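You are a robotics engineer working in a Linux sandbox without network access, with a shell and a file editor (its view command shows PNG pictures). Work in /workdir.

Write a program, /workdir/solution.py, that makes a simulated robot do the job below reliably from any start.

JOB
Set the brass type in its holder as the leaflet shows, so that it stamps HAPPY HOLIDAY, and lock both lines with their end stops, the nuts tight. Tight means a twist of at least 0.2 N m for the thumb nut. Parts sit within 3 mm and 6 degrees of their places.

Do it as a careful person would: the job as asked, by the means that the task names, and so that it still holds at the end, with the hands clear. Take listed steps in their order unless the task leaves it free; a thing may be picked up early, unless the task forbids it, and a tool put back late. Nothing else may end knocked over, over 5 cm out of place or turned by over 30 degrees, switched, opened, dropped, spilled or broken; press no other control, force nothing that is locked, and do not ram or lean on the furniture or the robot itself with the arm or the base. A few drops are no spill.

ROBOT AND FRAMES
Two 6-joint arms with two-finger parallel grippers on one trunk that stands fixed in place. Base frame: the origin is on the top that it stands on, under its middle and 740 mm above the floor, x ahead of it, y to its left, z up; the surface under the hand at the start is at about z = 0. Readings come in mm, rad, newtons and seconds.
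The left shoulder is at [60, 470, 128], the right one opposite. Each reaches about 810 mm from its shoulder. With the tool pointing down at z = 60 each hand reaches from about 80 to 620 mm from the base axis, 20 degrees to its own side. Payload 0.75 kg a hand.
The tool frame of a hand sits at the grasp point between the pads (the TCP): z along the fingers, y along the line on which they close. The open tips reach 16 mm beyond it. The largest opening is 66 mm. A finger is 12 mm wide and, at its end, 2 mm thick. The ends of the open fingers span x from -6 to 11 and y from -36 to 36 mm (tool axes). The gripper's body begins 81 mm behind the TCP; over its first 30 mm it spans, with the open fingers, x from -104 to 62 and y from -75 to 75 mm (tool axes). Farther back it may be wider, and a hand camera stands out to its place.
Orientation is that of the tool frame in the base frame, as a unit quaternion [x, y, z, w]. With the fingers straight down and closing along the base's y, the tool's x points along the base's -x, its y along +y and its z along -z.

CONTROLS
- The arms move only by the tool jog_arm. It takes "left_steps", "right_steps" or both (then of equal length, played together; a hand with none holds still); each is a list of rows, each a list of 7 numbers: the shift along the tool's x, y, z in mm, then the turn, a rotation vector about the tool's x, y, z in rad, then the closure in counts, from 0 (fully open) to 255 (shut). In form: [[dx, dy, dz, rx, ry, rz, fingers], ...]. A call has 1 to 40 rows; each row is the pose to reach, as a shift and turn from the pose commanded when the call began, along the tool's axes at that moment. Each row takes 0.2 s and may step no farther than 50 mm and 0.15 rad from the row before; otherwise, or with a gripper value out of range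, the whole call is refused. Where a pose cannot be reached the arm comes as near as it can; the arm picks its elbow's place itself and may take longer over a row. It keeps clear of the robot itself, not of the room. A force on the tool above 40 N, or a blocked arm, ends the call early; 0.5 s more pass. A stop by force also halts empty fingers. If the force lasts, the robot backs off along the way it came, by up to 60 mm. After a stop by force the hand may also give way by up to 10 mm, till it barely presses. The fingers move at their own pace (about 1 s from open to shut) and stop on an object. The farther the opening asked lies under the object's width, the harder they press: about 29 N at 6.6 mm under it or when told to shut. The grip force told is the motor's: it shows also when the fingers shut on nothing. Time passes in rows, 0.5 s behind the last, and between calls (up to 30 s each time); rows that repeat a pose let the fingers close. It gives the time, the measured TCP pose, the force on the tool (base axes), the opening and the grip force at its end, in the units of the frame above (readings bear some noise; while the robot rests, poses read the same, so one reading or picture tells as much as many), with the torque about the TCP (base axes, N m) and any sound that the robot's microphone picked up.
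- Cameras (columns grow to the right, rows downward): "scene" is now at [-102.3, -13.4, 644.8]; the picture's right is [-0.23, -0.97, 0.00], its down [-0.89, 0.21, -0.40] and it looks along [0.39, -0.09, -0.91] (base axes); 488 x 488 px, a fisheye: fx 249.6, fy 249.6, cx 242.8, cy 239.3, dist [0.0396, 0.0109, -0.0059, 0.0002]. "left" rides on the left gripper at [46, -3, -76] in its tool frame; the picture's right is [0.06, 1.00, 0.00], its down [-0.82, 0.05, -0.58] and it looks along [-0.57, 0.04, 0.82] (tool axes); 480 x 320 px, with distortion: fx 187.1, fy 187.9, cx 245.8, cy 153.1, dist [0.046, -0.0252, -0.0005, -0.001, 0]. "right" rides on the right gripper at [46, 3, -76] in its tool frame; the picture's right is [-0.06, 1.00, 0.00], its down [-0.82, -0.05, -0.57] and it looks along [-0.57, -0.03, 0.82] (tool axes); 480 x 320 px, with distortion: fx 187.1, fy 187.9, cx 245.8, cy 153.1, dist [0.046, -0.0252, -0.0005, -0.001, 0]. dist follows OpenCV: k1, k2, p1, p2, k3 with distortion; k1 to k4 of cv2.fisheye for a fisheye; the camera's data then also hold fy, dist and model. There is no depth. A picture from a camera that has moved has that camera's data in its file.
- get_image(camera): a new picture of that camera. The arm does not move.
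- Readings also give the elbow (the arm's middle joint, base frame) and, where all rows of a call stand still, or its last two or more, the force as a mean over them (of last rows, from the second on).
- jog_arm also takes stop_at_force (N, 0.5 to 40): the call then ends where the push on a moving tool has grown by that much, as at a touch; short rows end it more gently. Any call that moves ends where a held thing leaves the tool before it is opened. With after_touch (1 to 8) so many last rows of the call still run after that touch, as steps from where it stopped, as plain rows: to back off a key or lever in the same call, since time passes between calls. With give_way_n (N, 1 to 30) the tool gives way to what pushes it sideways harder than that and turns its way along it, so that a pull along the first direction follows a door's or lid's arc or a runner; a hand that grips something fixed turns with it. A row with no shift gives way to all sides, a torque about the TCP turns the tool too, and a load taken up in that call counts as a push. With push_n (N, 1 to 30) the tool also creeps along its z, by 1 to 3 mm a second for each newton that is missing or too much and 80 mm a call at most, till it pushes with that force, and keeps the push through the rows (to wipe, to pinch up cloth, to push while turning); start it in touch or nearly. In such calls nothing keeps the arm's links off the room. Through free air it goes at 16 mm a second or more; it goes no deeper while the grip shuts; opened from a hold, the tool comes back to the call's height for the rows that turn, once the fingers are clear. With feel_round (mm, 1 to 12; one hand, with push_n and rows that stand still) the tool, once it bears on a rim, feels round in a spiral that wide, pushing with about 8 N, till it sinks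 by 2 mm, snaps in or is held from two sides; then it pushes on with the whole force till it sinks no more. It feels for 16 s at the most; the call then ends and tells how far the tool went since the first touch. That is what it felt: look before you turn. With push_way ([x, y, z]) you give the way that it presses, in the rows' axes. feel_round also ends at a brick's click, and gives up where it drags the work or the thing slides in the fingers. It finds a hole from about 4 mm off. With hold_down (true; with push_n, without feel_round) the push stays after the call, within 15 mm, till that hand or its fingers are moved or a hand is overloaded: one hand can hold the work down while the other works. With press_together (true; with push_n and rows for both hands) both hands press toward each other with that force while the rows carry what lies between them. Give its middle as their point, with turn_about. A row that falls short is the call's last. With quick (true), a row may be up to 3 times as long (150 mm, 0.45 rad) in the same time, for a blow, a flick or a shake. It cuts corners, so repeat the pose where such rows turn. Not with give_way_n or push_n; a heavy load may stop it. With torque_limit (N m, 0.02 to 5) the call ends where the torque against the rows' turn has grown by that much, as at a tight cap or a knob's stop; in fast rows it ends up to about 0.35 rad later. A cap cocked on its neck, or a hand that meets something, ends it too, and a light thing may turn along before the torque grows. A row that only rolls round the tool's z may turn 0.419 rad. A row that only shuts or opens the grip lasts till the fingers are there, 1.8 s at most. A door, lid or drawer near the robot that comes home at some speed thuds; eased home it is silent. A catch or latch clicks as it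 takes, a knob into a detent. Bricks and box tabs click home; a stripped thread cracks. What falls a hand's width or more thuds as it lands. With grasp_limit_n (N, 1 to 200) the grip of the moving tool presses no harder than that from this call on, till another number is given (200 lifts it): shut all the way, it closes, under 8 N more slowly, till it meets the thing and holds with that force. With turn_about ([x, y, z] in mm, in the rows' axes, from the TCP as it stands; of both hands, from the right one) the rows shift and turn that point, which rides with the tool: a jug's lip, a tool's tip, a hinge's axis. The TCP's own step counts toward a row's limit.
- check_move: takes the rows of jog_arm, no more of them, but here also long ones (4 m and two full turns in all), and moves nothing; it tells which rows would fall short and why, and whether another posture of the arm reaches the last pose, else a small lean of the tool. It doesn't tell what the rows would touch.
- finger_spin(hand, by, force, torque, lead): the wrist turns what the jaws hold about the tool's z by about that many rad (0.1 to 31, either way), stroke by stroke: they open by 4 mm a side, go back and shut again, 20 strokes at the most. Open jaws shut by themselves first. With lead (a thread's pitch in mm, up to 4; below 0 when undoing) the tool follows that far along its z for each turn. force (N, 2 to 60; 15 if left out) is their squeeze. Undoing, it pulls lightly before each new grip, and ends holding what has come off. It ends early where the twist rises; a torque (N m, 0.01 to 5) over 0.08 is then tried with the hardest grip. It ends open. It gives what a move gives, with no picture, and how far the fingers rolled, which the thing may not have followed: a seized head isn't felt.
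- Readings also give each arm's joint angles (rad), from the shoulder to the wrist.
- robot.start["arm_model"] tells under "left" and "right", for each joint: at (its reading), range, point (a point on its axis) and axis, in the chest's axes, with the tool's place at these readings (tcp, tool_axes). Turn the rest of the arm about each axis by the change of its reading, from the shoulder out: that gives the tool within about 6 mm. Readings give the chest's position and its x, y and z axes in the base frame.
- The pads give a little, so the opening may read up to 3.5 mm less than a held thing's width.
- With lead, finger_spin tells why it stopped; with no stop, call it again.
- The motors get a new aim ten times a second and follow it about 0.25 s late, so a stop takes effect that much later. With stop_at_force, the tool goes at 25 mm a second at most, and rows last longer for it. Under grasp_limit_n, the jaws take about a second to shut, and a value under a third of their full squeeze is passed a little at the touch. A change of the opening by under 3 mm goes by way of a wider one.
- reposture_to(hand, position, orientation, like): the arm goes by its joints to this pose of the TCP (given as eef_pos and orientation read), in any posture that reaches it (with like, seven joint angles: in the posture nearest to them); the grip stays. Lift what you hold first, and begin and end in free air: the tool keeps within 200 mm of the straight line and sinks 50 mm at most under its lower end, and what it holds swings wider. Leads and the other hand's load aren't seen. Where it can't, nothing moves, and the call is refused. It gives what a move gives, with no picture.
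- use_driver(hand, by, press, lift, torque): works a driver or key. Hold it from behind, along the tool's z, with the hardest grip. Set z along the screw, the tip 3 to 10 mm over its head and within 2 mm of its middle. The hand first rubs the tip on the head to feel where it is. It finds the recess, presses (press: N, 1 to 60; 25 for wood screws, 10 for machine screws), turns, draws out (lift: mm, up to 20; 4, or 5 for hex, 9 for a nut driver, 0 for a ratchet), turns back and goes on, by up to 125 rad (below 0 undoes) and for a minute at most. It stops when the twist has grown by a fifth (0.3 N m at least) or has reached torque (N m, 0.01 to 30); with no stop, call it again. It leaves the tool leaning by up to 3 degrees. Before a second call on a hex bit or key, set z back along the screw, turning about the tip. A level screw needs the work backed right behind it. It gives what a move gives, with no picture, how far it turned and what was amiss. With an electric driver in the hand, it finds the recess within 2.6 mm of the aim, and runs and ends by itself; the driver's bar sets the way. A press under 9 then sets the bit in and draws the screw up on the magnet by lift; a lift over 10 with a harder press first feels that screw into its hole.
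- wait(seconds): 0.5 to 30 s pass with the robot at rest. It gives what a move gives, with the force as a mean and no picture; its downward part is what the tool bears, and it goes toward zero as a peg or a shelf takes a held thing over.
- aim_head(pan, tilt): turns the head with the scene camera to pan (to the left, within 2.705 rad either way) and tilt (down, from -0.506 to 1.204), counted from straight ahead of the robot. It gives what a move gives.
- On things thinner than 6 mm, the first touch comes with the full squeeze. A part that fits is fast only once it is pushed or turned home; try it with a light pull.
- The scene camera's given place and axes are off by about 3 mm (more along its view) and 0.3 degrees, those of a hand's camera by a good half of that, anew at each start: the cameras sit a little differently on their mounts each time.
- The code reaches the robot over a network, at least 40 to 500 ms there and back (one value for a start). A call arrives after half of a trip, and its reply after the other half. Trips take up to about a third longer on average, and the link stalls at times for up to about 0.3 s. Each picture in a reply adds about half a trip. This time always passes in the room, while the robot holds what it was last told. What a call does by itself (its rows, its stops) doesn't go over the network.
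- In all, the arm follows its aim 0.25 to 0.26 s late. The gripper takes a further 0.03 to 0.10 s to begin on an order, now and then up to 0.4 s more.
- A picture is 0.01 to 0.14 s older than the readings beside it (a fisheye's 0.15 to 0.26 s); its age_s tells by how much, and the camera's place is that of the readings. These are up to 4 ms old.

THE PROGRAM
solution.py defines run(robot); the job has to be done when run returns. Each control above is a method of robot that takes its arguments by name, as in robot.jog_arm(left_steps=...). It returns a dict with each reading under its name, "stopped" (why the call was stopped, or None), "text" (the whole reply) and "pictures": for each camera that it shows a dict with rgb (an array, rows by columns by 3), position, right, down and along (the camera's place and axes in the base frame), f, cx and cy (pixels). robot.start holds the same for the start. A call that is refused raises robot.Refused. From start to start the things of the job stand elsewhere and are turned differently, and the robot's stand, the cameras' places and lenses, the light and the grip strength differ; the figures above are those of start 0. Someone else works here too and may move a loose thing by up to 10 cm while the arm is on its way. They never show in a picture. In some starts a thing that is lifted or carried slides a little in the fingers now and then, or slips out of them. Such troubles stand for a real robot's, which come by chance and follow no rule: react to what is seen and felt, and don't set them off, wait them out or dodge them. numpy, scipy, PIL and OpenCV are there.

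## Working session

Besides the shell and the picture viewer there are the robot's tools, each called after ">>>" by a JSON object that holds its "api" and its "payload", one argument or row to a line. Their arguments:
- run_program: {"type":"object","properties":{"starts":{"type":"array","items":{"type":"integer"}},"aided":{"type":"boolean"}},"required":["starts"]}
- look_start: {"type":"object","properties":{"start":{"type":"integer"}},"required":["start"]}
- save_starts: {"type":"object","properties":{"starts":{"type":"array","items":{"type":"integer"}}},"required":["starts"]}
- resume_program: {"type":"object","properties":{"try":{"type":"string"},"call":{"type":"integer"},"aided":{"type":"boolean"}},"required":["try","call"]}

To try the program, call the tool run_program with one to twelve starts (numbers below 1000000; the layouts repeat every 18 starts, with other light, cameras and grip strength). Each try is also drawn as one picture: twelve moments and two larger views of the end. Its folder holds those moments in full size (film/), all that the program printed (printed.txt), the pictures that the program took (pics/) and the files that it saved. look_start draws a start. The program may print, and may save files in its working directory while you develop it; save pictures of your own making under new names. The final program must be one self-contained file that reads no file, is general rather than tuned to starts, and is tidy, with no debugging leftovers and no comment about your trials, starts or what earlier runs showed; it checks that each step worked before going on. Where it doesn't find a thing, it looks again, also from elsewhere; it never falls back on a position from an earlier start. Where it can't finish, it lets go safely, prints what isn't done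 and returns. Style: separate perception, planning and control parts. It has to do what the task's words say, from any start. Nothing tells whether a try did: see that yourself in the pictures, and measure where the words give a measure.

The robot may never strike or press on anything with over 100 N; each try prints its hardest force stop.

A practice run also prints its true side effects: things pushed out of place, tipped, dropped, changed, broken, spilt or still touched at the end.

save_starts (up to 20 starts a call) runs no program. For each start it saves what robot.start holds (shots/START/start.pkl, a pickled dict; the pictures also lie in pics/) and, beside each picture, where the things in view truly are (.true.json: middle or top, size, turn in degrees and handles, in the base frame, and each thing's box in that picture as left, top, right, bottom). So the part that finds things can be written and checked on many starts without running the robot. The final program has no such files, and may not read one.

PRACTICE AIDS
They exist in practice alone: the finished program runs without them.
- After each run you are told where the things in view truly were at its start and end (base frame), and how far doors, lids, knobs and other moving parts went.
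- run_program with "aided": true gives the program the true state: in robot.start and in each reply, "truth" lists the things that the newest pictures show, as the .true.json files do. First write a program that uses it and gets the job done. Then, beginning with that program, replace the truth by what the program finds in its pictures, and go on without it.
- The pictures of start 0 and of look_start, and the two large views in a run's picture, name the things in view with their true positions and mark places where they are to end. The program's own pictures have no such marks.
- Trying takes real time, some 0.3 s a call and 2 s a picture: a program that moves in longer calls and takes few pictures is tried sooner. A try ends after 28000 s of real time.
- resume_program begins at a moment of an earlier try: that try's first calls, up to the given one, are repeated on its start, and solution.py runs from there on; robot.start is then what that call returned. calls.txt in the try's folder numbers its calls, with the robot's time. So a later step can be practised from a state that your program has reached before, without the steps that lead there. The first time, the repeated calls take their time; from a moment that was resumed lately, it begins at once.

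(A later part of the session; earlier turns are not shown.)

```bash
cd /workdir && cat src/3_table.py src/4_atlas.py
```

```text
# =============================================================================
# Perception: the whole table, from the head's camera
# =============================================================================

class TableView:
    """What the head's camera shows, drawn as a map: holder, trays, leaflet and loose things."""

    CELL, HEIGHT = 2.0, 9.0
    MIDDLE, HALF = (300.0, 0.0), (500.0, 800.0)

    def __init__(self, picture):
        self.points = grid(*self.HALF, self.CELL) + (*self.MIDDLE, self.HEIGHT)
        rgb = picture.read(picture.rgb, self.points)
        near = np.hypot(self.points[..., 0] - 250, self.points[..., 1]) < 400
        rgb *= TABLE_COLOUR / np.median(rgb[near & (rgb[..., 1] > 1.2 * rgb[..., 0])], 0)
        red, green, blue = np.moveaxis(np.log(rgb), -1, 0)
        self.light = green - np.log(TABLE_COLOUR[1])
        self.yellow = cv2.GaussianBlur((red + green) / 2 - blue, (0, 0), 1.5)
        self.bare = (red - green < -0.3) & (self.yellow < 0.2)
        self.grey = (red - green > -0.3) & (self.yellow < 0.2)
        self.holder = self._holder()
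        wood = opened(self.yellow > 0.22, 33)
        self.trays = [(raised(pose, -self.HEIGHT), size)
                      for pose, size in rectangles(self.points, wood)
                      if 170 < size[0] < 240 and 105 < size[1] < 160]
        self.on_holder = self._cells([] if self.holder is None else
                                     [(self.holder @ frame((PLATE_MIDDLE, 0, 0)), PLATE_SIZE)], 4)
        self.on_trays = self._cells(self.trays, 2)
        self.clutter = opened(~(self.bare | self.on_holder | self.on_trays), 27)
        self.leaflet = self._leaflet(picture.pose[:3, 3])
        ground = cv2.blur(np.float32(self.bare | self.on_holder | self.on_trays), (41, 41))
        self.on_table = (ground > 0.45) & ~grown(self.clutter, 7)
        for x, y, _, radius in ROBOT_BODY:
            self.on_table &= np.hypot(self.points[..., 0] - x, self.points[..., 1] - y) > radius - 8
        self.things = [(kind, pose) for kind, pose in self._brass() + self._stops()
                       if self.in_reach(pose[:3, 3])]

    @staticmethod
    def in_reach(point):
        """Whether a hand gets there. Beside and behind the arms' bases it does not."""
        x, y = point[0], abs(point[1])
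        return x > -150 and y < (470 if x < 185 else 680) and apart((x, y), (60, 470)) < 720

    def _cells(self, outlines, margin):
        cells = np.zeros(self.light.shape, bool)
        for pose, size in outlines:
            cells |= depth_within(pose, size, self.points) > -margin
        return cells

    def _holder(self):
        plate = ~self.bare & (self.yellow < 0.2) & (self.light > -0.75)
        for pose, size in rectangles(self.points, opened(closed(plate, 19) & ~self.bare, 31)):
            if np.all(np.abs(size - PLATE_SIZE) < 22):
                yaw = wrap(yaw_of(pose) + np.pi / 2, np.pi) - np.pi / 2
                return level(*pose[:2, 3], 0, yaw) @ frame((-PLATE_MIDDLE, 0, 0))
        return None

    def _leaflet(self, eye):
        """The middle of the leaflet's foot, with x pointing into it."""
        white = self.grey & (self.light > 0.1) & (self.points[..., 0] > 200)
        cells = max(regions(self.clutter), key=lambda cells: white[cells[:, 1], cells[:, 0]].sum())
        rows = np.unique(cells[:, 1])
        front = self.points[rows, [cells[cells[:, 1] == row, 0].min() for row in rows]]
        x, y = (eye + (front - eye) * eye[2] / (eye[2] - self.HEIGHT))[:, :2].T
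        lines = [np.polyfit(y[[first, first + 60]], x[[first, first + 60]], 1)
                 for first in range(0, len(y) - 60, 5)]
        foot = max((np.abs(np.polyval(line, y) - x) < 5 for line in lines), key=np.sum, default=[])
        if np.sum(foot) * self.CELL < 0.6 * LEAFLET_WIDTH:
            return None
        line = np.polyfit(y[foot], x[foot], 1)
        middle = (y[foot].min() + y[foot].max()) / 2
        return level(np.polyval(line, middle), middle, 0, -np.arctan(line[0]))

    def _brass(self):
        """Blocks of brass: type or nuts, which a hand's camera has yet to tell apart."""
        wood = np.median(self.yellow[self.on_trays]) if self.trays else 0
        excess = np.maximum(self.yellow - np.where(self.on_trays, wood, 0.05), 0)
        excess = cv2.GaussianBlur(np.float32(excess), (0, 0), 2.5)
        peaks = (excess > 0.12) & (excess >= cv2.dilate(excess, disc(17))) & self.on_table
        return [("block", frame((*point[:2], 0))) for point in self.points[peaks]]

    def _stops(self):
        found = []
        for limit in (-0.55, -0.4, -0.25):
            dark = self.grey & (self.light < np.where(self.on_holder, -0.6, limit))
            dark = opened(closed(dark & self.on_table, 5), 7)
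            for pose, size in rectangles(self.points, dark):
                if (56 < size[0] < 90 and 14 < size[1] < 40
                        and all(apart(pose[:3, 3], other[:3, 3]) > 20 for other in found)):
                    found.append(pose)
        return [("stop", pose) for pose in found]

    def bare_spots(self, radius):
        """Points of the table, well away from its edges, with nothing on it within a radius."""
        room = cv2.distanceTransform(np.uint8(~opened(~self.bare, 5)), cv2.DIST_L2, 5) * self.CELL
        spots = self.points[::10, ::10, :2][room[::10, ::10] > radius]
        return spots[np.all(np.abs(spots - (270, 0)) < (250, 450), axis=1)]
# =============================================================================
# Perception: where everything is, and where the arms truly are
# =============================================================================

@dataclass(eq=False)
class Part:
    """A thing that rests level: x, y, the height of its top, and its yaw."""
    kind: str
    state: np.ndarray
    size: tuple = None
    posture: str = "standing"
    prior: np.ndarray = None
    doubt: np.ndarray = None
    views: list = field(default_factory=list)

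    def __post_init__(self):
        self.state = np.array(self.state, float)
        self.size = self.size or SIZE.get(self.kind)

    @classmethod
    def at(cls, kind, pose, **more):
        return cls(kind, [*pose[:3, 3], yaw_of(pose)], **more)

    @property
    def pose(self):
        return level(*self.state)


Sighting = namedtuple("Sighting", "side joints mark place seen weights")


class Atlas:
    """Fits the things' poses and the arms' reading errors to all that the hands' cameras saw.

    An arm's errors are the offsets of its six joints and the shift and turn of its camera.
    """

    ERROR_DOUBT = np.r_[np.radians([1, 1, 1, 3, 3, 3]), [1.3] * 3, np.radians([0.2] * 3)]

    def __init__(self, chains):
        self.chains = chains
        self.errors = {side: np.zeros(12) for side in SIDES}
        self.reader = GlyphReader()
        self.table = self.holder = self.leaflet = None
        self.hints = []
        self.parts = []
        self.seated = {}
        self.marks = []
        self.sightings = []
        self.covariance = np.diag(np.tile(self.ERROR_DOUBT, 2) ** 2)

    def offsets(self, side):
        return self.errors[side][:6]

    def take_table(self, table):
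        """Takes in a view from the head: forgets parts that are gone, and notes unknown things."""
        self.table = table
        if table.leaflet is not None:
            self.leaflet = table.leaflet
        if self.holder is None:
            self.holder = Part.at("holder", table.holder)
            self._add_mark(self.holder, (6, 6, 0.1, 0.03))
        self.parts = [part for part in self.parts if part.posture == "standing" and any(
            apart(part.state, pose[:3, 3]) < 22 for _, pose in table.things)]
        self.hints = []
        for kind, pose in table.things:
            if not self.is_seated(pose[:3, 3], 10):
                self.expect(kind, pose)

    def is_seated(self, point, margin=3.0):
        return any(depth_within(part.pose, part.size, point) > -margin
                   for part in self.seated.values())

    def on_holder(self, point, margin=0.0):
        plate = self.holder.pose @ frame((PLATE_MIDDLE, 0, 0))
        return bool(depth_within(plate, PLATE_SIZE, point[:3]) > -margin)

    def known(self):
        return self.parts + list(self.seated.values())

    def is_printed(self, pose):
        """Whether something seen is only a picture in the leaflet."""
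        x, y, _ = carry(inverse(self.leaflet), pose[:3, 3])
        return x > 5 and abs(y) < LEAFLET_WIDTH / 2 + 5

    def unexplained(self):
        """The things in the head's view for which no part is known."""
        hints, parts = list(self.hints), list(self.parts)
        for hint, part in sorted(itertools.product(hints, parts),
                                 key=lambda pair: apart(pair[0].state, pair[1].state)):
            if hint in hints and part in parts and apart(hint.state, part.state) < 24:
                hints.remove(hint)
                parts.remove(part)
        return hints

    def forget(self, part):
        self.parts = [other for other in self.parts if other is not part]
        hint = min(self.hints, key=lambda hint: apart(hint.state, part.state), default=None)
        if hint and apart(hint.state, part.state) < 24:
            self.hints.remove(hint)

    def doubt(self, part):
        """A part was not seen where it should be; its place is worth another look."""
        if part in self.parts:
            self.forget(part)
            self.expect(part.kind, part.pose)

    def expect(self, kind, pose):
        """Notes that something should show near a pose."""
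        kind = "stop" if kind == "stop" else "block"
        top = self.ground(pose[:3, 3])[0] + SIZE[kind][2]
        self.hints.append(Part(kind, [*pose[:2, 3], top, yaw_of(pose)]))

    def ground(self, point):
        """The height of what lies under a point, and its doubt."""
        if self.on_holder(point):
            return (PLATE_TOP + RAIL_TOP) / 2, 3.0
        inside = max((depth_within(*tray, point[:3]) for tray in self.table.trays), default=-np.inf)
        if -12 < inside < 18:
            return TRAY_FLOOR / 2, 3.0
        return TRAY_FLOOR * (inside > 0), 0.3

    def camera_pose(self, side, joints):
        errors, chain = self.errors[side], self.chains[side]
        return (chain.pose(joints + errors[:6]) @ frame(errors[6:9]) @ chain.mount
                @ frame(rotation=turn_matrix(errors[9:])))

    def correct(self, picture):
        picture.pose = self.camera_pose(picture.side, picture.joints)

    def absorb(self, picture):
        """Takes in a hand camera's picture, and returns the loose parts that it shows."""
        self.correct(picture)
        glyphs = [match for match in self.reader.read(picture)
                  if not self.is_seated(match.pose[:3, 3]) and not self.is_printed(match.pose)]
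        seen = self._enter(picture, glyphs)
        hardware = []
        for thing in [part for part in self.parts if part in self.marks] + self.unexplained():
            kind = {"block": "nut"}.get(thing.kind, thing.kind)
            pose = level(*thing.state[:2], self.ground(thing.state)[0] + SIZE[kind][2],
                         thing.state[3])
            if (kind in ("nut", "stop") and picture.range_to(pose[:3, 3]) < 200
                    and picture.shows(pose[None, :3, 3])):
                match = (find_nut(picture, pose, 15) if kind == "nut" else
                         find_stop(picture, pose, 15, self.on_holder(thing.state)))
                if match and not self.is_seated(match.pose[:3, 3]) and all(
                        apart(match.pose[:3, 3], other.pose[:3, 3]) > 15
                        for other in hardware + glyphs):
                    hardware.append(match)
        seen += self._enter(picture, hardware)
        self.absorb_words(picture)
        return seen

    def _enter(self, picture, matches):
        """Ties each match to the part that it fits, or to a new part."""
        seen, matches = [], [(match, self._sighting(picture, match)) for match in matches]
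        for match, sighting in sorted(matches, key=lambda pair: sum(
                part.kind == pair[0].kind for part in self.parts)):
            known = [(self._surprise(sighting._replace(mark=part)), index, part)
                     for index, part in enumerate(self.parts)
                     if part.kind == match.kind and part in self.marks and part not in seen]
            if known and min(known)[0] < 5.0:
                part = min(known)[2]
            else:
                part = Part.at(match.kind, self.camera_pose(picture.side, picture.joints)
                               @ sighting.seen)
                self.parts = [other for other in self.parts
                              if other in seen or apart(other.state, part.state) > 16] + [part]
                self._add_mark(part, (100, 100, 3, 1))
            self.sightings.append(sighting._replace(mark=part))
            seen.append(part)
            if known and self._spread(sighting._replace(mark=part)) > 3:
                self._solve()
        if matches:
            self._solve()
            self.correct(picture)
        return seen

    def absorb_words(self, picture):
        middle = np.array([-RAIL_LENGTH / 2, 0, RAIL_TOP])
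        probe = self._sighting(picture, Match("holder", self.holder.pose @ frame(middle), 1))
        reach = np.clip(4 * self._spread(probe._replace(mark=self.holder, place=middle)), 2.5, 25)
        words = find_words(picture, self.holder.pose, round(reach * 2) / 2)
        self.sightings += [self._sighting(picture, match)._replace(mark=self.holder, place=place)
                           for place, match in words]
        if words:
            self._solve()
            self.correct(picture)

    def words_seen(self, side):
        return sum(each.mark is self.holder and each.side == side for each in self.sightings)

    def _add_mark(self, part, doubt):
        part.prior, part.doubt = part.state.copy(), np.array(doubt, float)
        self.marks.append(part)
        self.covariance = np.pad(self.covariance, (0, 4))
        self.covariance[-4:, -4:] = np.diag(part.doubt ** 2)

    @staticmethod
    def _sighting(picture, match):
        """A match in the camera's frame, weighted across the ray, along it and in yaw."""
        seen = inverse(picture.pose) @ match.pose
        distance = np.linalg.norm(seen[:3, 3])
        ray = seen[:3, 3] / distance
        across = np.cross((0, 1, 0), ray)
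        across /= np.linalg.norm(across)
        sideways = np.hypot(0.3 * distance / picture.focal[0], 0.15)
        is_type = match.kind in TYPE_WIDTH
        weights = np.zeros((4, 4))
        weights[:3, :3] = [across / sideways, np.cross(ray, across) / sideways,
                           ray * is_type / (0.025 * distance)]
        if is_type or match.kind == "stop":
            weights[3, 3] = 1 / np.radians(5 if match.kind == "O" else 1.5)
        return Sighting(picture.side, picture.joints, None, np.zeros(3), seen, weights)

    def _linearised(self, sighting):
        """A sighting's weighted misfit, its slopes, and the unknowns that these belong to."""
        side, mark = sighting.side, sighting.mark
        tool, points, axes = self.chains[side].links(sighting.joints + self.offsets(side))
        camera = self.camera_pose(side, sighting.joints)
        place = carry(mark.pose, sighting.place)
        x, y, z = local = carry(inverse(camera), place)
        lever = place - mark.state[:3]
        to_camera = camera[:3, :3].T
        slopes = np.zeros((4, 16))
        slopes[:3, :6] = -to_camera @ np.cross(axes, place - points).T
        slopes[:3, 6:9] = -to_camera @ tool[:3, :3]
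        slopes[:3, 9:12] = [[0, -z, y], [z, 0, -x], [-y, x, 0]]
        slopes[:3, 12:15] = to_camera
        slopes[:3, 15] = to_camera @ (-lever[1], lever[0], 0)
        slopes[3, :6], slopes[3, 9:12], slopes[3, 15] = -axes[:, 2], -camera[2, :3], 1
        period = np.pi if mark.kind in SAME_WHEN_TURNED else 2 * np.pi
        misfit = np.r_[local - sighting.seen[:3, 3],
                       wrap(mark.state[3] - yaw_of(camera @ sighting.seen), period)]
        unknowns = np.r_[12 * SIDES.index(side) + np.arange(12),
                         24 + 4 * self.marks.index(mark) + np.arange(4)]
        return sighting.weights @ misfit, sighting.weights @ slopes, unknowns

    def _surprise(self, sighting):
        """How many standard deviations a sighting lies from what was expected."""
        misfit, slopes, unknowns = self._linearised(sighting)
        expected = slopes @ self.covariance[np.ix_(unknowns, unknowns)] @ slopes.T + 2 * np.eye(4)
        return np.sqrt(misfit @ np.linalg.solve(expected, misfit))

    def _spread(self, sighting):
        """How far from its expected place a mark may show, as a standard deviation."""
        _, slopes, unknowns = self._linearised(sighting)
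        slopes = slopes[:2] / np.linalg.norm(sighting.weights[0])
        return np.sqrt(np.trace(slopes @ self.covariance[np.ix_(unknowns, unknowns)] @ slopes.T))

    def _solve(self):
        for part in self.parts:
            if part in self.marks:
                height, part.doubt[2] = self.ground(part.state)
                part.prior[2] = height + part.size[2]
        doubt = np.concatenate([self.ERROR_DOUBT] * 2 + [mark.doubt for mark in self.marks])
        prior = np.concatenate([np.zeros(24)] + [mark.prior for mark in self.marks])
        for iteration in range(8):
            state = np.concatenate([*self.errors.values()] + [mark.state for mark in self.marks])
            normal, gradient = np.diag(doubt ** -2), (state - prior) / doubt ** 2
            for index, sighting in enumerate(self.sightings):
                misfit, slopes, unknowns = self._linearised(sighting)
                fresh = iteration == 0 and index >= len(self.sightings) - 12
                weight = 1.0 if fresh else 1 / (1 + misfit @ misfit / 16)
                normal[np.ix_(unknowns, unknowns)] += weight * slopes.T @ slopes
                gradient[unknowns] += weight * slopes.T @ misfit
            self.covariance = np.linalg.inv(normal)
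            step = -self.covariance @ gradient
            state += step
            self.errors = dict(zip(SIDES, state[:24].reshape(2, 12)))
            for mark, values in zip(self.marks, state[24:].reshape(-1, 4)):
                mark.state = values
            if np.abs(step[:24] / doubt[:24]).max() < 0.05 and np.abs(step[24:]).max() < 3:
                break
```

```bash
cd /workdir && cat src/5_plan.py src/6_arm.py
```

```text
# =============================================================================
# Planning: what is in the way
# =============================================================================

@functools.cache
def hand_outline(opening):
    """Points on the hand in the tool's frame, each with the room that it needs."""
    back, across, outer, sign = np.meshgrid((0, 3, 6, 10, 15, 21, 30, 45, 65), (0, 0.5, 1), (0, 1),
                                            (-1, 1))
    fingers = np.stack([-6 - 0.05 * back + across * (17 + 0.2 * back),
                        sign * (opening / 2 + outer * (3 + 0.42 * back)),
                        FINGERTIP - back, 0.5 + 0.05 * back], -1).reshape(-1, 4)
    body = itertools.product(np.linspace(-104, 62, 7), np.linspace(-75, 75, 7), (-81, -111), [4])
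    camera = itertools.product((63,), (-22, 0, 22), (-64, -110), [4])
    wrist = itertools.product((-50, 0, 50), (-40, 0, 40), (-150, -200, -235), [4])
    return np.vstack([fingers, *body, *camera, *wrist])


class Room:
    """All that the hand must keep clear of, as upright boxes with rounded corners."""

    def __init__(self, atlas, without=None):
        self.atlas = atlas
        holder, table = atlas.holder.pose, atlas.table
        solids = [(frame(), (5000, 5000), 0),
                  (holder @ frame((PLATE_MIDDLE, 0, PLATE_TOP)), PLATE_SIZE, 0.5),
                  (holder @ frame((15 - (RAIL_LENGTH + 15) / 2, 0, RAIL_TOP)),
                   (RAIL_LENGTH + 15, 90), 0)]
        solids += [(holder @ frame((STUD_X, y, STUD_TOP)), (0, 0), 3) for _, y in LINES]
        solids += [(holder @ frame((x, y, RAIL_TOP)), (0, 0), 8)
                   for x in BOLT_X for y in (-BOLT_Y, BOLT_Y)]
        for pose, (length, width) in table.trays:
            solids.append((raised(pose, TRAY_FLOOR), (length, width), 0))
            for sign in (-1, 1):
                solids += [(pose @ frame((sign * (length / 2 - 3), 0, TRAY_RIM)), (0, width), 6),
                           (pose @ frame((0, sign * (width / 2 - 3), TRAY_RIM)), (length, 0), 6)]
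        if atlas.leaflet is not None:
            slope = LEAFLET_HEIGHT / np.cos(LEAFLET_LEAN)
            face = atlas.leaflet @ frame(rotation=rot("y", LEAFLET_LEAN - np.pi / 2))
            solids.append((face @ frame((slope / 2, 0, 8)), (slope + 10, LEAFLET_WIDTH), 15))
        solids += [(frame((x, y, top)), (0, 0), radius) for x, y, top, radius in ROBOT_BODY]
        for part in atlas.known():
            if part is not without:
                round_part = part.kind == "nut"
                solids.append((part.pose, (0, 0) if round_part else part.size[:2], 13 * round_part))
        solids += [(hint.pose, hint.size[:2], 4) for hint in atlas.unexplained()]
        self.poses = np.array([inverse(pose)[:3] for pose, _, _ in solids])
        self.half = np.array([size for _, size, _ in solids], float)[:, :, None] / 2
        self.radius = np.array([radius for _, _, radius in solids], float)[:, None]

    def admits(self, side, tool, opening, margin=0.0):
        """Whether an arm can take a pose with ease, and with room for its hand and forearm.

        A margin below zero is for going on with a plan that has shifted a little.
        """
        chain = self.atlas.chains[side]
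        joints = chain.joints(tool)
        if not chain.at_ease(joints - self.atlas.offsets(side), lenient=margin < 0):
            return False
        outline = hand_outline(opening)
        forearm = np.linspace(*chain.links(joints)[1][2:4], 8)
        points = np.vstack([carry(tool, outline[:, :3]), forearm])
        local = self.poses[:, :, :3] @ points.T + self.poses[:, :, 3:]
        beside = np.linalg.norm(np.maximum(np.abs(local[:, :2]) - self.half, 0), axis=1)
        clearance = np.maximum(beside - self.radius, local[:, 2]).min(0)
        return bool(np.all(clearance > np.r_[outline[:, 3], [40] * len(forearm)] + margin))


# =============================================================================
# Planning: routes, views, grasps and moves
# =============================================================================

TRAVEL_HEIGHT, WIDE_OPEN, CLEAR_OF_NUT = 85.0, 66.0, 37.0

Slot = namedtuple("Slot", "kind place")
Grasp = namedtuple("Grasp", "hold width gap turn tilt shift cost")
Move = namedtuple("Move", "side part start grasp goal final")


def job_slots():
    """Every part's place in the holder's frame, in the leaflet's order."""
    slots = []
    for text, y in LINES:
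        widths = np.array([TYPE_WIDTH[sign] for sign in text])
        slots += [Slot(sign, frame((x, y, PLATE_TOP + SIZE[sign][2])))
                  for sign, x in zip(text, widths / 2 - widths.cumsum())]
    for kind, under in (("stop", 0), ("nut", SIZE["stop"][2])):
        slots += [Slot(kind, frame((STUD_X, y, PLATE_TOP + under + SIZE[kind][2])))
                  for _, y in LINES]
    return slots


def pointing_down(yaw, tilt=0.0):
    return rot("z", yaw) @ rot("y", np.pi + tilt)


def aloft(tool):
    return raised(tool, max(0.0, TRAVEL_HEIGHT - tool[2, 3]))


def straight(start, goal, step):
    """Poses along a line, after the start and up to the goal."""
    shift, turn = goal[:3, 3] - start[:3, 3], turn_vector(goal[:3, :3] @ start[:3, :3].T)
    count = int(max(np.linalg.norm(shift) / step, np.linalg.norm(turn) / 0.1)) + 1
    return [frame(start[:3, 3] + share * shift, turn_matrix(share * turn) @ start[:3, :3])
            for share in np.arange(1, count + 1) / count]


def tool_pose(part_pose, grasp):
    return part_pose @ inverse(grasp.hold)


def squeezed(hold, planned):
    """A part's pose in the tool once the fingers have centred and squared it."""
    turn = turn_vector(hold[:3, :3] @ planned[:3, :3].T)
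    return frame((hold[0, 3], planned[1, 3], hold[2, 3]), rot("y", turn[1]) @ planned[:3, :3])


def make_grasp(part, turn, tilt, depth, gap, shift=0.0, cost=0.0):
    """A pinch at some depth under a part's top, `shift` along the part's x from its middle."""
    pinch = PINCH * (part.kind != "nut", 1, 1)
    tool = frame((shift, 0, -depth), pointing_down(*np.radians([turn, tilt]))) @ frame(-pinch)
    width = part.size[0 if turn % 180 == 90 else 1]
    cost += abs(tilt) / 12 + 0.1 * (7 - gap) ** 2
    return Grasp(inverse(tool), width, gap, turn, tilt, shift, cost)


def grasps(part):
    """The ways to take a part from above, the best first."""
    turns = {"nut": range(0, 360, 30), "stop": (0, 180)}.get(part.kind, (0, 90, 180, 270))
    deepest = min(8.5, part.size[2] - 6)
    found = []
    for turn, tilt, shallower, gap, off_middle in itertools.product(
            turns, (0, -12, 12, -24, 24, -36, 36), (0, 1.5, 3), (7, 4, 2.5),
            (0, -22, 22) if part.kind == "stop" else (0,)):
        off_neighbour = min(0, part.size[0] / 2 - 8.5) * (turn % 180 == 0)
        found.append(make_grasp(part, turn, tilt, deepest - shallower, gap,
                                off_middle + off_neighbour, shallower + abs(off_middle) / 10))
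    return sorted(found, key=lambda grasp: grasp.cost)


def tipping_grasps(part):
    """The ways to take a lying block whose x points to its glyph, leaning so as to turn it up."""
    depth = part.size[2] - np.clip(part.size[2] / 2, 9.3, 10.5)
    return [make_grasp(part, turn, tilt, depth, gap) for gap in (7, 4)
            for turn, tilt in ((0, 36), (180, -42), (0, 28), (180, -34))]


class Planner:
    """Chooses where the hands go, given all that the Atlas knows."""

    def __init__(self, atlas):
        self.atlas, self.chains = atlas, atlas.chains

    def parking(self, side):
        """A pose high up at the arm's own side, out of the other arm's way and of the view."""
        shoulder = self.chains[side].shoulder
        yaw = np.sign(shoulder[1]) * 1.1
        return frame((*(shoulder + rot("z", yaw) @ (210, 0, 0))[:2], 250), pointing_down(yaw))

    def drawn_in(self, side, tool, radius, height):
        """A pose brought nearer to the shoulder and higher, but not turned."""
        shoulder = self.chains[side].shoulder
        out = (tool[:3, 3] - shoulder)[:2]
        out *= min(1, radius / np.linalg.norm(out))
        return frame((*(shoulder[:2] + out), max(height, tool[2, 3])), tool[:3, :3])

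    def _swing(self, side, start, goal):
        """Poses for which the joints turn evenly and the height changes evenly."""
        chain = self.chains[side]
        first, last = chain.joints(start), chain.joints(goal)
        turn = np.abs(last - first)
        count = int(max(np.linalg.norm(goal[:3, 3] - start[:3, 3]) / 28,
                        turn[0] / 0.06, (turn[0] + turn[3] + turn[5]) / 0.12, turn[4] / 0.1) + 0.99)
        path = []
        for share in np.arange(1, count + 1) / max(count, 1):
            path.append(chain.pose(first + share * (last - first)))
            path[-1][2, 3] = start[2, 3] + share * (goal[2, 3] - start[2, 3])
        return path

    def routes(self, side, start, goal, opening, margins=(20, 0, -3)):
        """Paths that lead up, across and down from one pose to another, the roomiest first."""
        room, up, over = Room(self.atlas), aloft(start), aloft(goal)
        detours, offered = ((700, 0), (480, 115), (400, 140), (320, 170), (250, 220)), set()
        for margin, detour in itertools.product(margins, detours):
            stations = [up, *(self.drawn_in(side, end, *detour) for end in (up, over)), over]
            across = sum((self._swing(side, *leg) for leg in itertools.pairwise(stations)), [])
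            away = [min(apart(pose[:3, 3], end[:3, 3]) for end in (up, over)) for pose in across]
            if detour not in offered and all(
                    room.admits(side, pose, opening, min(margin, 0.12 * distance))
                    for pose, distance in zip(across, away)):
                offered.add(detour)
                yield straight(start, up, 12) + across + straight(over, goal, 12)

    def retreat(self, side, start):
        """Poses that lead up, straight back toward the shoulder, and round to the parking pose."""
        up = aloft(start)
        back = self.drawn_in(side, up, 260, 220)
        return (straight(start, up, 12) + straight(up, back, 28)
                + self._swing(side, back, self.parking(side)))

    def practice_point(self, side):
        """The middle of a group of things that an arm reaches with ease."""
        points = np.array([hint.state[:3] for hint in self.atlas.hints if hint.kind == "block"])
        near = np.linalg.norm(points[:, None] - points, axis=-1) < 95
        reach = np.linalg.norm((points - self.chains[side].shoulder)[:, :2], axis=1)
        best = np.argmax(near.sum(1) - np.maximum(np.abs(reach - 370) - 70, 0) / 30)
        return points[near[best]].mean(0)

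    def strain(self, side, tool):
        """A cost that grows toward full stretch and toward the end of the wrist's roll."""
        joints = self.chains[side].joints(tool)
        return max(0, 1.4 - joints[2]) + 0.15 * joints[5] ** 2

    def views(self, point, sides=SIDES, earlier=(), yaws=range(0, 360, 30),
              tilts=(0, -15, 15, -30, 30), aim=(0, 0, 68), margin=3.0):
        """Poses that put a point at `aim` in the tool's frame, unlike earlier ones if they can."""
        room, found = Room(self.atlas), []
        for side, yaw, tilt in itertools.product(sides, yaws, tilts):
            tool = frame(point, pointing_down(*np.radians([yaw, tilt]))) @ inverse(frame(aim))
            novelty = min([2.0] + [np.linalg.norm(turn_vector(tool[:3, :3] @ pose[:3, :3].T))
                                   for pose in earlier])
            found.append((self.strain(side, tool) + abs(tilt) / 40 - 1.5 * novelty, side, tool))
        return ((side, tool) for _, side, tool in sorted(found, key=lambda view: view[0])
                if room.admits(side, tool, WIDE_OPEN, margin))

    def on_nut(self, side, slot):
        """The tool's pose on a nut that is right down, with the wrist's roll at its middle."""
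        top = (self.atlas.holder.pose @ slot.place)[:3, 3]
        tool = frame(top + (0, 0, FINGERTIP - SIZE["nut"][2] + 2), pointing_down(0))
        return tool @ level(0, 0, 0, -self.chains[side].joints(tool)[5])

    def stroke(self, side, tool):
        """The least and the greatest roll of the wrist to which a hand can turn where it is."""
        room, rolls = Room(self.atlas), np.linspace(-2.7, 2.7, 55)
        free = [room.admits(side, tool @ level(0, 0, 0, roll), CLEAR_OF_NUT) for roll in rolls]
        runs = [[roll for roll, _ in run] for is_free, run in
                itertools.groupby(zip(rolls, free), key=lambda pair: pair[1]) if is_free]
        longest = max(runs, key=len, default=[0.0])
        return longest[0], longest[-1]

    @staticmethod
    def can_grasp(room, side, pose, grasp, margin=0.0):
        tool = tool_pose(pose, grasp)
        return (room.admits(side, tool, grasp.width + 2 * grasp.gap, margin)
                and room.admits(side, aloft(tool), WIDE_OPEN, margin))

    def _grips(self, room, pose, choice):
        """Each way in which a hand can take a part, with the best depth and gap for it."""
        taken = set()
        for grasp, side in itertools.product(choice, SIDES):
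            way = side, grasp.turn, grasp.tilt, grasp.shift
            if way not in taken and self.can_grasp(room, side, pose, grasp):
                taken.add(way)
                yield side, grasp

    def moves(self, parts, slot, to_slot=True):
        """Moves that bring one of these parts to a slot, or else nearer to it; the best first."""
        rooms = {part: Room(self.atlas, part) for part in parts}
        standing = [part for part in parts if part.posture == "standing"]
        lying = [part for part in parts if part not in standing]
        direct = [move for part in standing * to_slot
                  for move in self._direct(rooms[part], part, part.pose, slot)]
        found = itertools.chain(sorted(direct, key=self._cost),
                                *(self._relays(rooms[part], part, slot) for part in standing),
                                *(self._rightings(rooms[part], part) for part in lying),
                                *(self._relays(rooms[part], part, slot) for part in lying))
        return filter(self._has_routes, found)

    def _has_routes(self, move):
        start, goal = (aloft(tool_pose(pose, move.grasp)) for pose in (move.start, move.goal))
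        legs = ((self.parking(move.side), start, WIDE_OPEN), (start, goal, move.grasp.width))
        return all(any(self.routes(move.side, *leg, margins=(0,))) for leg in legs)

    def _cost(self, move):
        return move.grasp.cost + sum(self.strain(move.side, tool_pose(pose, move.grasp))
                                     for pose in (move.start, move.goal))

    def _direct(self, room, part, pose, slot, most=np.inf):
        """Moves from a pose into the slot."""
        goal = self.atlas.holder.pose @ slot.place
        choice = [grasp for grasp in grasps(part)
                  if grasp.cost < most and self._suits_slot(part.kind, grasp)]
        goal_turns = np.arange(0, 2 * np.pi, np.pi / 3) if part.kind == "nut" else (0,)
        for start_turn in (0, np.pi) if part.kind in SAME_WHEN_TURNED else (0,):
            start = pose @ level(0, 0, 0, start_turn)
            for side, grasp in self._grips(room, start, choice):
                end = min((goal @ level(0, 0, 0, turn) for turn in goal_turns),
                          key=lambda end: self.strain(side, tool_pose(end, grasp)))
                if self.can_grasp(room, side, end, grasp._replace(gap=3)):
                    yield Move(side, part, start, grasp, end, True)

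    @staticmethod
    def _suits_slot(kind, grasp):
        """Type and stops are set held across the channel, leaning away from the bar if at all."""
        tool = inverse(grasp.hold)
        if kind == "nut":
            return grasp.tilt == 0
        return abs(tool[1, 1]) > 0.9 and -0.01 < tool[0, 2] < 0.45 and abs(tool[0, 3]) < 15

    def is_free(self, part, spot):
        """Whether a part has room on a spot, as far as other loose things go."""
        return all(apart(spot, other.state) > (part.size[0] + other.size[0]) / 2 + 22
                   for other in self.atlas.parts + self.atlas.unexplained() if other is not part)

    def _spots(self, part, near):
        """Bare places of the table, the nearest to a point first, well spread."""
        chosen = []
        for spot in sorted(self.atlas.table.bare_spots(58 if part.kind == "stop" else 42),
                           key=lambda spot: apart(spot, near)):
            if all(apart(spot, other) > 50 for other in chosen) and self.is_free(part, spot):
                chosen.append(spot)
                if len(chosen) == 14:
                    break
        return chosen

    def hiding_places(self):
        """Points that cover the table as far as the arms reach."""
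        points = (grid(330, 550, 110) + (230, 0, 15)).reshape(-1, 3)
        return [point for point in points
                if TableView.in_reach(point) and not self.atlas.is_printed(frame(point))]

    def _rests(self, room, side, grasp, spots, posed, suits=lambda goal: True):
        """For each spot, the easiest pose in which a hand can put a part there."""
        for spot in spots:
            goals = sorted((level(*spot, 0, yaw) @ posed for yaw in np.radians(range(0, 360, 30))),
                           key=lambda goal: self.strain(side, tool_pose(goal, grasp)))
            yield from itertools.islice((goal for goal in goals if self.can_grasp(
                room, side, goal, grasp) and suits(goal)), 1)

    def aside(self, side, part, grasp, near):
        """Poses on bare spots in which a held part can be put down as it was."""
        return self._rests(Room(self.atlas), side, grasp, self._spots(part, near),
                           frame((0, 0, part.size[2])))

    def _relays(self, room, part, slot):
        """Moves to a bare spot from which the part can be taken further."""
        def leads_on(most, pose):
            if part.posture == "standing":
                return any(self._direct(room, part, pose, slot, most))
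            return any(self._grips(room, pose, tipping_grasps(part)[:2]))

        grips = list(itertools.islice(self._grips(room, part.pose, grasps(part)), 10))
        spots = self._spots(part, (self.atlas.holder.pose @ slot.place)[:3, 3])
        for most, (side, grasp) in itertools.product((0.5, 3.0), grips):
            goals = self._rests(room, side, grasp, spots, frame((0, 0, part.size[2])),
                                functools.partial(leads_on, most))
            for goal in itertools.islice(goals, 3):
                yield Move(side, part, part.pose, grasp, goal, False)

    def _rightings(self, room, part):
        """Moves that turn a lying block up, so far that it falls on its foot when let go."""
        length, _, height = part.size
        spots = self._spots(part, part.state)
        tipped = frame((0, 0, 1), rot("y", np.radians(-78))) @ frame((length / 2, 0, height))
        for side, grasp in self._grips(room, part.pose, tipping_grasps(part)):
            for goal in itertools.islice(self._rests(room, side, grasp, spots, tipped), 3):
                yield Move(side, part, part.pose, grasp, goal, False)
# =============================================================================
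# Control: one arm
# =============================================================================

class Mishap(Exception):
    """A step did not work."""


class Arm:
    """Takes a hand to true poses, making up for the arm's reading errors, sag and friction."""

    def __init__(self, robot, side, atlas):
        self.robot, self.side, self.atlas = robot, side, atlas
        self.chain = atlas.chains[side]
        self.closure = 0
        self.joints = self.opening = self.time = self.command = None
        self.command_known = False
        self._note(robot.start)
        self.lose_command()

    def _note(self, reply):
        joints = np.array(reply[f"{self.side}_joint angles"])[Chain.JOINTS] * self.chain.signs
        rest = reply[f"{self.side}_eef_pos"] - self.chain.pose(joints)[:3, 3]
        self.joints = joints + np.linalg.pinv(self.chain.jacobian(joints)[:3]) @ rest
        self.opening, self.time = reply[f"{self.side}_opening"], reply["time_s"]

    @property
    def pose(self):
        return self.chain.pose(self.joints + self.atlas.offsets(self.side))

    @property
    def wrist_roll(self):
        return self.joints[5] + self.atlas.offsets(self.side)[5]

    def _aim(self, joints, way=np.zeros(6, int)):
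        """The command that takes each joint to a reading from below (1) or above (-1)."""
        reach = apart(self.chain.links(joints)[1][3], self.chain.shoulder)
        forward = np.radians([0.25, -0.12, 0.3, 0.42, 0.4, 0.28])
        backward = np.radians([-0.25, -0.004 * reach, -1.1, -0.42, -0.55, -0.28])
        lead = (forward + backward) / 2 + 0.45 * way * (forward - backward)
        return joints + lead

    def lose_command(self):
        """After a call that ended by itself, the command can only be guessed."""
        self.command, self.command_known = self.chain.pose(self._aim(self.joints)), False

    def pin_command(self):
        """Sets a guessed command anew where the hand is. This needs free air."""
        if self.command_known:
            return
        aim = self._aim(self.joints)
        pose = self.chain.pose(aim)
        try:
            self._note(self.robot.reposture_to(
                hand=self.side, position=pose[:3, 3].tolist(),
                orientation=Rotation.from_matrix(pose[:3, :3]).as_quat().tolist(),
                like=np.insert(aim * self.chain.signs, 2, 0).tolist()))
        except self.robot.Refused:
            return
        self.command, self.command_known = pose, True

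    def _rows(self, commands):
        steps = [inverse(self.command) @ pose for pose in commands]
        return [[*step[:3, 3].tolist(), *turn_vector(step[:3, :3]).tolist(), self.closure]
                for step in steps]

    def can_follow(self, *paths):
        """Asks the robot whether it gets along some paths without meeting itself."""
        poses = [pose for path in paths for pose in path[::-(len(path) // 18 + 1)][::-1]]
        offsets = self.atlas.offsets(self.side)
        rows = self._rows([self.chain.pose(self.chain.joints(pose) - offsets) for pose in poses])
        return "fall short" not in self.robot.check_move(**{f"{self.side}_steps": rows})["text"]

    def _play(self, commands):
        while commands:
            rows = list(itertools.takewhile(lambda row: np.linalg.norm(row[3:6]) < 2.6,
                                            self._rows(commands[:40])))
            reply = self.robot.jog_arm(**{f"{self.side}_steps": rows})
            self._note(reply)
            if reply["stopped"] or "approached as far as" in reply["text"]:
                self.lose_command()
                raise Mishap(f"the {self.side} arm stopped: {reply['stopped'] or 'out of reach'}")
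            self.command, commands = commands[len(rows) - 1], commands[len(rows):]

    def _drive(self, postures, extra_lead=np.zeros((3, 6))):
        """Goes through postures, and ends in ever shorter steps so as not to overshoot."""
        steps = np.diff([self.joints, *postures], axis=0)
        ways = np.sign(steps).astype(int) * (np.abs(steps) > 3e-4)
        aims = [self._aim(joints, way) + extra_lead[way, np.arange(6)]
                for joints, way in zip(postures, ways)]
        halvings = int(np.clip(np.log2(np.abs(steps[-1]).max() / 8e-4 + 1), 1, 5))
        aims[-1:-1] = [aims[-1] - steps[-1] / 2 ** count for count in range(1, halvings + 1)]
        aims += [aims[-1], self._aim(postures[-1])]
        commands = [self.command]
        for aim in aims:
            commands += straight(commands[-1], self.chain.pose(aim), 45)
        self._play(commands[1:])
        return ways[-1]

    def follow(self, path):
        offsets = self.atlas.offsets(self.side)
        self._drive([self.chain.joints(pose) - offsets for pose in path])

    def go(self, goal, step=12.0):
        self.follow(straight(self.pose, goal, step))

    def miss(self, goal, point=PINCH):
        """How far a point of the tool is from where a goal has it."""
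        return carry(goal, point) - carry(self.pose, point)

    def settle(self, goal, point=PINCH, tolerance=0.35):
        """Brings a point of the tool to its place. Small errors are left to shoulder and wrist."""
        extra_lead = np.zeros((3, 6))
        for _ in range(6):
            miss, twist = self.miss(goal, point), turn_vector(goal[:3, :3] @ self.pose[:3, :3].T)
            if (np.hypot(*miss[:2]) < tolerance and abs(miss[2]) < tolerance + 0.5
                    and abs(twist[2]) < 0.015 and np.hypot(*twist[:2]) < 0.025):
                return
            before = self.joints
            true_joints = before + self.atlas.offsets(self.side)
            change = self.chain.joints(goal) - true_joints
            if np.linalg.norm(miss) < 3 and np.hypot(*twist[:2]) < 0.02:
                slopes = self.chain.jacobian(true_joints, point)[[0, 1, 2, 5]]
                change = np.zeros(6)
                if abs(miss[2]) > tolerance + 0.3:
                    change[1] = miss[2] / slopes[2, 1]
                rest = np.r_[miss, twist[2]] - slopes @ change
                change[3:] = np.linalg.solve(slopes[[0, 1, 3], 3:], rest[[0, 1, 3]])
            way = self._drive([before + change], extra_lead=extra_lead)
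            short = np.clip(before + change - self.joints, -0.004, 0.004) * np.abs(way)
            extra_lead[way, np.arange(6)] += 0.6 * short

    def rise(self):
        """Goes straight up to where the hand may travel."""
        if self.pose[2, 3] < TRAVEL_HEIGHT - 5:
            self.go(aloft(self.pose))
        self.pin_command()

    def relax(self):
        """Takes the strain out of the arm where it stands."""
        self._drive([self.joints])

    def set_fingers(self, opening):
        closure = round(255 * (1 - np.clip(opening / WIDE_OPEN, 0, 1)))
        if closure != self.closure:
            self.closure = closure
            self._play([self.command] * 2)

    def roll(self, angle, step=0.4, **limit):
        """Rolls the hand about its axis. Gives the twist that it meets, or None if stopped."""
        count = int(abs(angle) / step) + 1
        rows = [[0, 0, 0, 0, 0, float(angle * min(row / count, 1)), self.closure]
                for row in range(1, count + 3)]
        reply = self.robot.jog_arm(**{f"{self.side}_steps": rows}, **limit)
        self._note(reply)
        if reply["stopped"]:
            self.lose_command()
            return None
        self.command = self.command @ level(0, 0, 0, angle)
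        return -np.dot(reply[f"{self.side}_ft_torque"], self.pose[:3, 2])

    def picture(self):
        data = self.robot.get_image(camera=self.side)["pictures"][self.side]
        picture = HandPicture(data, self.side, self.chain, self.opening)
        self.joints = picture.joints
        self.atlas.correct(picture)
        return picture
```

```bash
cd /workdir && sed -n 1,330p src/7_job.py
```

```text
# =============================================================================
# Control: getting about and looking
# =============================================================================

TIME_ALLOWED = 6000.0  # seconds, after which the job is given up
FROM_ABOVE = {"tilts": (17,), "aim": (0, 0, 74)}
FROM_ASLANT = {"tilts": (-15, 0, -28), "aim": (-35, 0, 58)}


class Scout:
    """Takes the cameras to where they see, and keeps the Atlas up to date."""

    def __init__(self, robot):
        self.robot = robot
        self.atlas = Atlas({side: Chain(robot.start, side) for side in SIDES})
        self.planner = Planner(self.atlas)
        self.arms = {side: Arm(robot, side, self.atlas) for side in SIDES}

    @property
    def has_time(self):
        return max(arm.time for arm in self.arms.values()) < TIME_ALLOWED

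    def _route(self, side, start, goal, opening, *lead_in):
        """The first of the planner's routes that the robot finds no fault with, or None."""
        routes = itertools.islice(self.planner.routes(side, start, goal, opening), 3)
        return next((path for path in routes if self.arms[side].can_follow(*lead_in, path)), None)

    def _route_from_here(self, side, goal):
        for other in SIDES:
            if other != side:
                self.park(other)
        return self._route(side, self.arms[side].pose, goal, self.arms[side].opening)

    def can_make(self, move):
        start, goal = (tool_pose(pose, move.grasp) for pose in (move.start, move.goal))
        there = self._route_from_here(move.side, start)
        return bool(there and self._route(move.side, start, goal, move.grasp.width, there))

    def try_travel(self, side, goal):
        """Takes a hand to a pose, with the other one parked. Tells whether there was a route."""
        path = self._route_from_here(side, goal)
        if path:
            self.arms[side].follow(path)
        return bool(path)

    def travel(self, side, goal):
        if not self.try_travel(side, goal):
            raise Mishap(f"no route for the {side} hand")

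    def park(self, side):
        arm, home = self.arms[side], self.planner.parking(side)
        if apart(arm.pose[:3, 3], home[:3, 3]) > 60:
            path = self.atlas.table and self._route(side, arm.pose, home, WIDE_OPEN)
            arm.follow(path or self.planner.retreat(side, arm.pose))
        arm.pin_command()

    def look_at(self, point, earlier=None, **wishes):
        """A picture of a point from the best pose that can be reached, or None."""
        earlier = [] if earlier is None else earlier
        for side, tool in itertools.islice(self.planner.views(point, earlier=earlier, **wishes), 8):
            if self.try_travel(side, tool):
                earlier.append(tool)
                picture = self.arms[side].picture()
                self.atlas.absorb(picture)
                return picture
        earlier.append(np.eye(4))
        return None

    def view_table(self):
        for side in SIDES:
            self.park(side)
        for pan, tilt in ((0, 1.0), (0.2, 1.15), (-0.2, 0.85)):
            self.robot.aim_head(pan=pan, tilt=tilt)
            self.robot.wait(seconds=0.5)
            table = TableView(Picture(self.robot.get_image(camera="scene")["pictures"]["scene"]))
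            if ((table.holder is not None or self.atlas.holder)
                    and (table.leaflet is not None or self.atlas.leaflet is not None)):
                self.atlas.take_table(table)
                return
        raise Mishap("the holder and the leaflet are not to be seen")

    def calibrate(self, side):
        """Looks at some type and at the holder from several sides, to learn an arm's errors."""
        point, earlier = self.planner.practice_point(side), []
        for tilts, distance, margin in (((0,), 100, 25), ((20,), 90, 20), ((-20,), 75, 12),
                                        ((0, 10), 68, 5)):
            self.look_at(point, earlier, sides=[side], tilts=tilts, aim=(0, 0, distance),
                         margin=margin)
        earlier = []
        for x in (-65, -40, -90, -65, -65):
            self.look_at(carry(self.atlas.holder.pose, (x, 0, RAIL_TOP)), earlier, sides=[side])
            if self.atlas.words_seen(side) >= 9:
                break

    def look_at_hints(self):
        """Has a close look, or two, at each thing that is not known yet."""
        def worth_a_look(hint):
            stops = sum(part.kind == "stop" for part in self.atlas.known())
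            return len(hint.views) < 2 and (hint.kind != "stop" or stops < len(LINES))

        while hints := list(filter(worth_a_look, self.atlas.unexplained())):
            hint = min(hints, key=lambda hint: (hint.kind, min(
                apart(hint.state, arm.pose[:3, 3]) for arm in self.arms.values())))
            self.look_at(hint.state[:3], hint.views)

    def examine(self, hint):
        """Finds out how a block lies whose glyph is not on top, and makes a part of it."""
        point = hint.state[:3] - (0, 0, 4)
        for _ in range(2):
            picture = self.look_at(point, hint.views, **FROM_ABOVE)
            if hint not in self.atlas.unexplained():
                return
            blocks = find_blocks(picture, point, 45, self.atlas.known()) if picture else []
            if not blocks:
                self.atlas.hints.remove(hint)
                return
            outline, size = min(blocks, key=lambda block: apart(block[0][:3, 3], point))
            hint.state[:2] = point[:2] = outline[:2, 3]
            if apart(picture.pose[:3, 3], point) < 9:
                break
        foot = level(*point[:2], self.atlas.ground(point)[0], yaw_of(outline))
        block = Part.at("block", raised(foot, 23), size=(*size, 23.0), posture="lying")
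        for quarters in (0, 2, 1, 3):
            length = size[quarters % 2]
            facing = foot @ level(0, 0, 0, quarters * np.pi / 2)
            yaw = np.degrees(yaw_of(facing)) + 180
            picture = length > 19 and self.look_at(
                carry(facing, (10, 0, 10)), yaws=(yaw, yaw - 25, yaw + 25), **FROM_ASLANT)
            glyph = picture and find_side_glyph(picture, facing @ frame((length / 2, 0, 0)), GLYPHS)
            if glyph:
                kind, width, height, middle = glyph
                if self.atlas.ground(point)[1] < 1:
                    middle = foot[2, 3] + height / 2
                block = Part(kind, [*point[:2], middle + height / 2, yaw_of(facing)],
                             (23.0, width, height), "lying")
                break
        self.atlas.parts.append(block)

    def look_for_strays(self, point):
        """Looks down on a place for brass that the head's camera has not told apart."""
        picture = self.look_at(point, **FROM_ABOVE)
        for pose, _ in find_blocks(picture, point, 70, self.atlas.known()) if picture else []:
            if all(apart(pose[:3, 3], hint.state) > 20 for hint in self.atlas.unexplained()):
                self.atlas.expect("block", pose)


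# =============================================================================
# Control: taking parts and putting them in their places
# =============================================================================

MOST_SLIDE = {"stop": 2.5, "nut": 1.6}
AROUND_STUD = ((0, 0), (0.9, 0), (-0.9, 0), (0, 0.9), (0, -0.9), (1.8, 0), (-1.8, 0))

Load = namedtuple("Load", "side part grasp mark")


class Setter:
    """Carries out moves. Each step raises a Mishap if it did not work."""

    def __init__(self, scout):
        self.scout, self.atlas, self.planner = scout, scout.atlas, scout.planner
        self.load = None

    @property
    def arm(self):
        return self.scout.arms[self.load.side]

    def pick(self, move):
        """Takes a part. Tells False if a look from close by calls for a new plan."""
        arm, part, grasp = self.scout.arms[move.side], move.part, move.grasp
        turn = inverse(part.pose) @ move.start
        self.scout.travel(move.side, aloft(tool_pose(move.start, grasp)))
        seen = self.atlas.absorb(arm.picture())
        if part.posture == "standing" and part not in seen:
            self.atlas.doubt(part)
            return False
        start = part.pose @ turn
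        if not self.planner.can_grasp(Room(self.atlas, part), move.side, start, grasp, -0.8):
            return False
        tool = tool_pose(start, grasp)
        arm.set_fingers(grasp.width + 2 * grasp.gap)
        above = raised(tool, part.state[2] + 10 + abs(grasp.tilt) / 8 - carry(tool, PINCH)[2])
        arm.go(above)
        arm.settle(above, tolerance=grasp.gap / 4)
        arm.go(tool, 6)
        arm.settle(tool, tolerance=0.8)
        if arm.miss(tool)[2] < -3.5:
            raise Mishap(f"something is in the {move.side} hand's way")
        arm.set_fingers(0)
        self.atlas.forget(part)
        hold, offset = squeezed(inverse(arm.pose) @ start, grasp.hold), np.eye(4)
        if part.posture == "lying":
            grasp = grasp._replace(width=max(arm.opening + 1, 10.5))
        elif part.kind in GLYPHS:
            offset = find_mark(arm.picture(), part.kind, arm.pose @ hold)
        if offset is None or not -4 < arm.opening - grasp.width < 1:
            arm.set_fingers(move.grasp.width + 2 * grasp.gap)
            raise Mishap(f"{part.kind} is not between the fingers as it should be")
        grasp = grasp._replace(hold=hold @ frame(0.6 * offset[:3, 3]))
        self.load = Load(move.side, part, grasp, hold @ offset)
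        return True

    def is_holding(self):
        return self.load is not None and self.arm.opening > self.load.grasp.width / 2

    def has_slid(self):
        """Whether the held part has left the place that it had between the fingers."""
        _, part, grasp, mark = self.load
        picture = self.arm.picture()
        self.atlas.absorb_words(picture)
        if not self.is_holding():
            raise Mishap(f"{part.kind} has slipped out")
        offset = find_mark(picture, part.kind, self.arm.pose @ mark)
        if offset is None:
            return part.kind in GLYPHS
        if part.kind in HOLES:
            grasp = grasp._replace(hold=mark @ frame(offset[:3, 3] / 2))
            self.load = self.load._replace(grasp=grasp)
        return apart(offset[:3, 3], (0, 0)) > MOST_SLIDE.get(part.kind, 1.4)

    def let_go(self, gap):
        arm, width = self.arm, self.load.grasp.width
        arm.relax()
        arm.set_fingers(width + 2 * gap)
        self.load = None
        arm.rise()
        arm.set_fingers(WIDE_OPEN)

    def put_down(self, goal):
        """Puts the held part down. Tells False if it could not get there, or the spot is taken."""
        arm, (side, part, grasp, _) = self.arm, self.load
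        tool = tool_pose(goal, grasp)
        if not self.scout.try_travel(side, aloft(tool)):
            return False
        self.atlas.absorb(arm.picture())
        if not self.planner.is_free(part, goal[:3, 3]):
            return False
        arm.go(raised(tool, 6))
        arm.go(raised(tool, -2), 3)
        self.let_go(7)
        self.atlas.expect(part.kind, goal)
        self.atlas.absorb(arm.picture())
        return True

    def put_aside(self):
        """Puts the held part on a bare spot, where it comes to rest squarely."""
        side, part, grasp, _ = self.load
        self.arm.rise()
        spots = self.planner.aside(side, part, grasp, self.arm.pose[:3, 3])
        if not any(map(self.put_down, spots)):
            self.scout.park(side)
            raise Mishap(f"no spot to put {part.kind} on")

    def insert(self, place, hover, tries):
        """Lowers the held part to a place in the holder's frame, shifted by each of the tries.

        Gives how high it then stands above the place, or None if it had slid in the fingers.
        """
        arm, (side, part, _, _) = self.arm, self.load

        def held_at(x, y, z):
            return tool_pose(self.atlas.holder.pose @ frame((x, y, z)) @ place, self.load.grasp)

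        self.scout.travel(side, held_at(-3 * (part.kind in GLYPHS), 0, hover + 11))
        for x, y in tries:
            if self.has_slid():
                return None
            foot = carry(self.load.grasp.hold, (0, 0, -part.size[2]))
            arm.go(held_at(x, y, hover), 5)
            arm.settle(held_at(x, y, hover), foot, 0.45)
            for z in (hover - 10, -2.5) if hover > 12 else (-2.5,):
                arm.go(held_at(x, y, z), 3)
                height = -arm.miss(held_at(x, y, 0), foot)[2]
                if height > hover - 6.5:
                    break
            if height < max(3.0, hover / 4):
                return height
            arm.go(held_at(x, y, hover + 3), 5)
        raise Mishap(f"{part.kind} does not go into its place")

    def set_type(self, slot, line_end):
        """Sets a piece of type a little short of its place, and slides it home."""
        arm, grasp = self.arm, self.load.grasp
        place = frame((line_end - 3.5, 0, 0)) @ slot.place
        height = self.insert(place, 8.5, ((0, 0), (-1, 1.3), (-1, -1.3)))
        if height is None:
            return False
        home = frame((5, 0, height + 0.3)) @ slot.place
        arm.go(tool_pose(self.atlas.holder.pose @ home, grasp), 2)
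        self.let_go(4)
        return True

    def set_stop(self, slot):
        if self.insert(slot.place, STUD_TOP - PLATE_TOP + 3.5, AROUND_STUD) is None:
            return False
        self.let_go(4)
        return True

    def set_nut(self, slot, goal):
        """Puts a nut on its stud and starts it on the thread."""
        arm, side = self.arm, self.load.side
        place = slot.place @ level(0, 0, 0, yaw_of(goal) - self.atlas.holder.state[3])
        if self.insert(raised(place, NUT_TRAVEL - 1.5), 6.0, AROUND_STUD) is None:
            return False
        self.load = None
        last = self.planner.stroke(side, self.planner.on_nut(side, slot))[1]
        self.screw_down(side, slot, arm.roll(last - arm.wrist_roll, torque_limit=0.1) is None)
        return True

    def screw_down(self, side, slot, resists=False):
        """Runs a nut down its stud, stroke by stroke, and tightens it."""
        arm, tool = self.scout.arms[side], self.planner.on_nut(side, slot)
        first, last = self.planner.stroke(side, tool)

        def grip(roll):
            arm.roll(roll - arm.wrist_roll)
            turned = tool @ level(0, 0, 0, roll - arm.chain.joints(tool)[5])
            arm.go(turned, 6)
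            arm.settle(turned, (0, 0, PINCH[2]), 1.2)
            arm.set_fingers(0)
            if abs(arm.opening - SIZE["nut"][0]) > 4:
                raise Mishap("the nut is not between the fingers")

        for _ in range(int(2 * np.pi * (NUT_TRAVEL + 4) / NUT_PITCH / max(last - first, 1))):
            arm.set_fingers(CLEAR_OF_NUT)
            if resists:
                arm.rise()
                grip(np.clip(arm.wrist_roll, first, last - 1.0))
                tight = self.tighten(arm)
                arm.set_fingers(CLEAR_OF_NUT)
```

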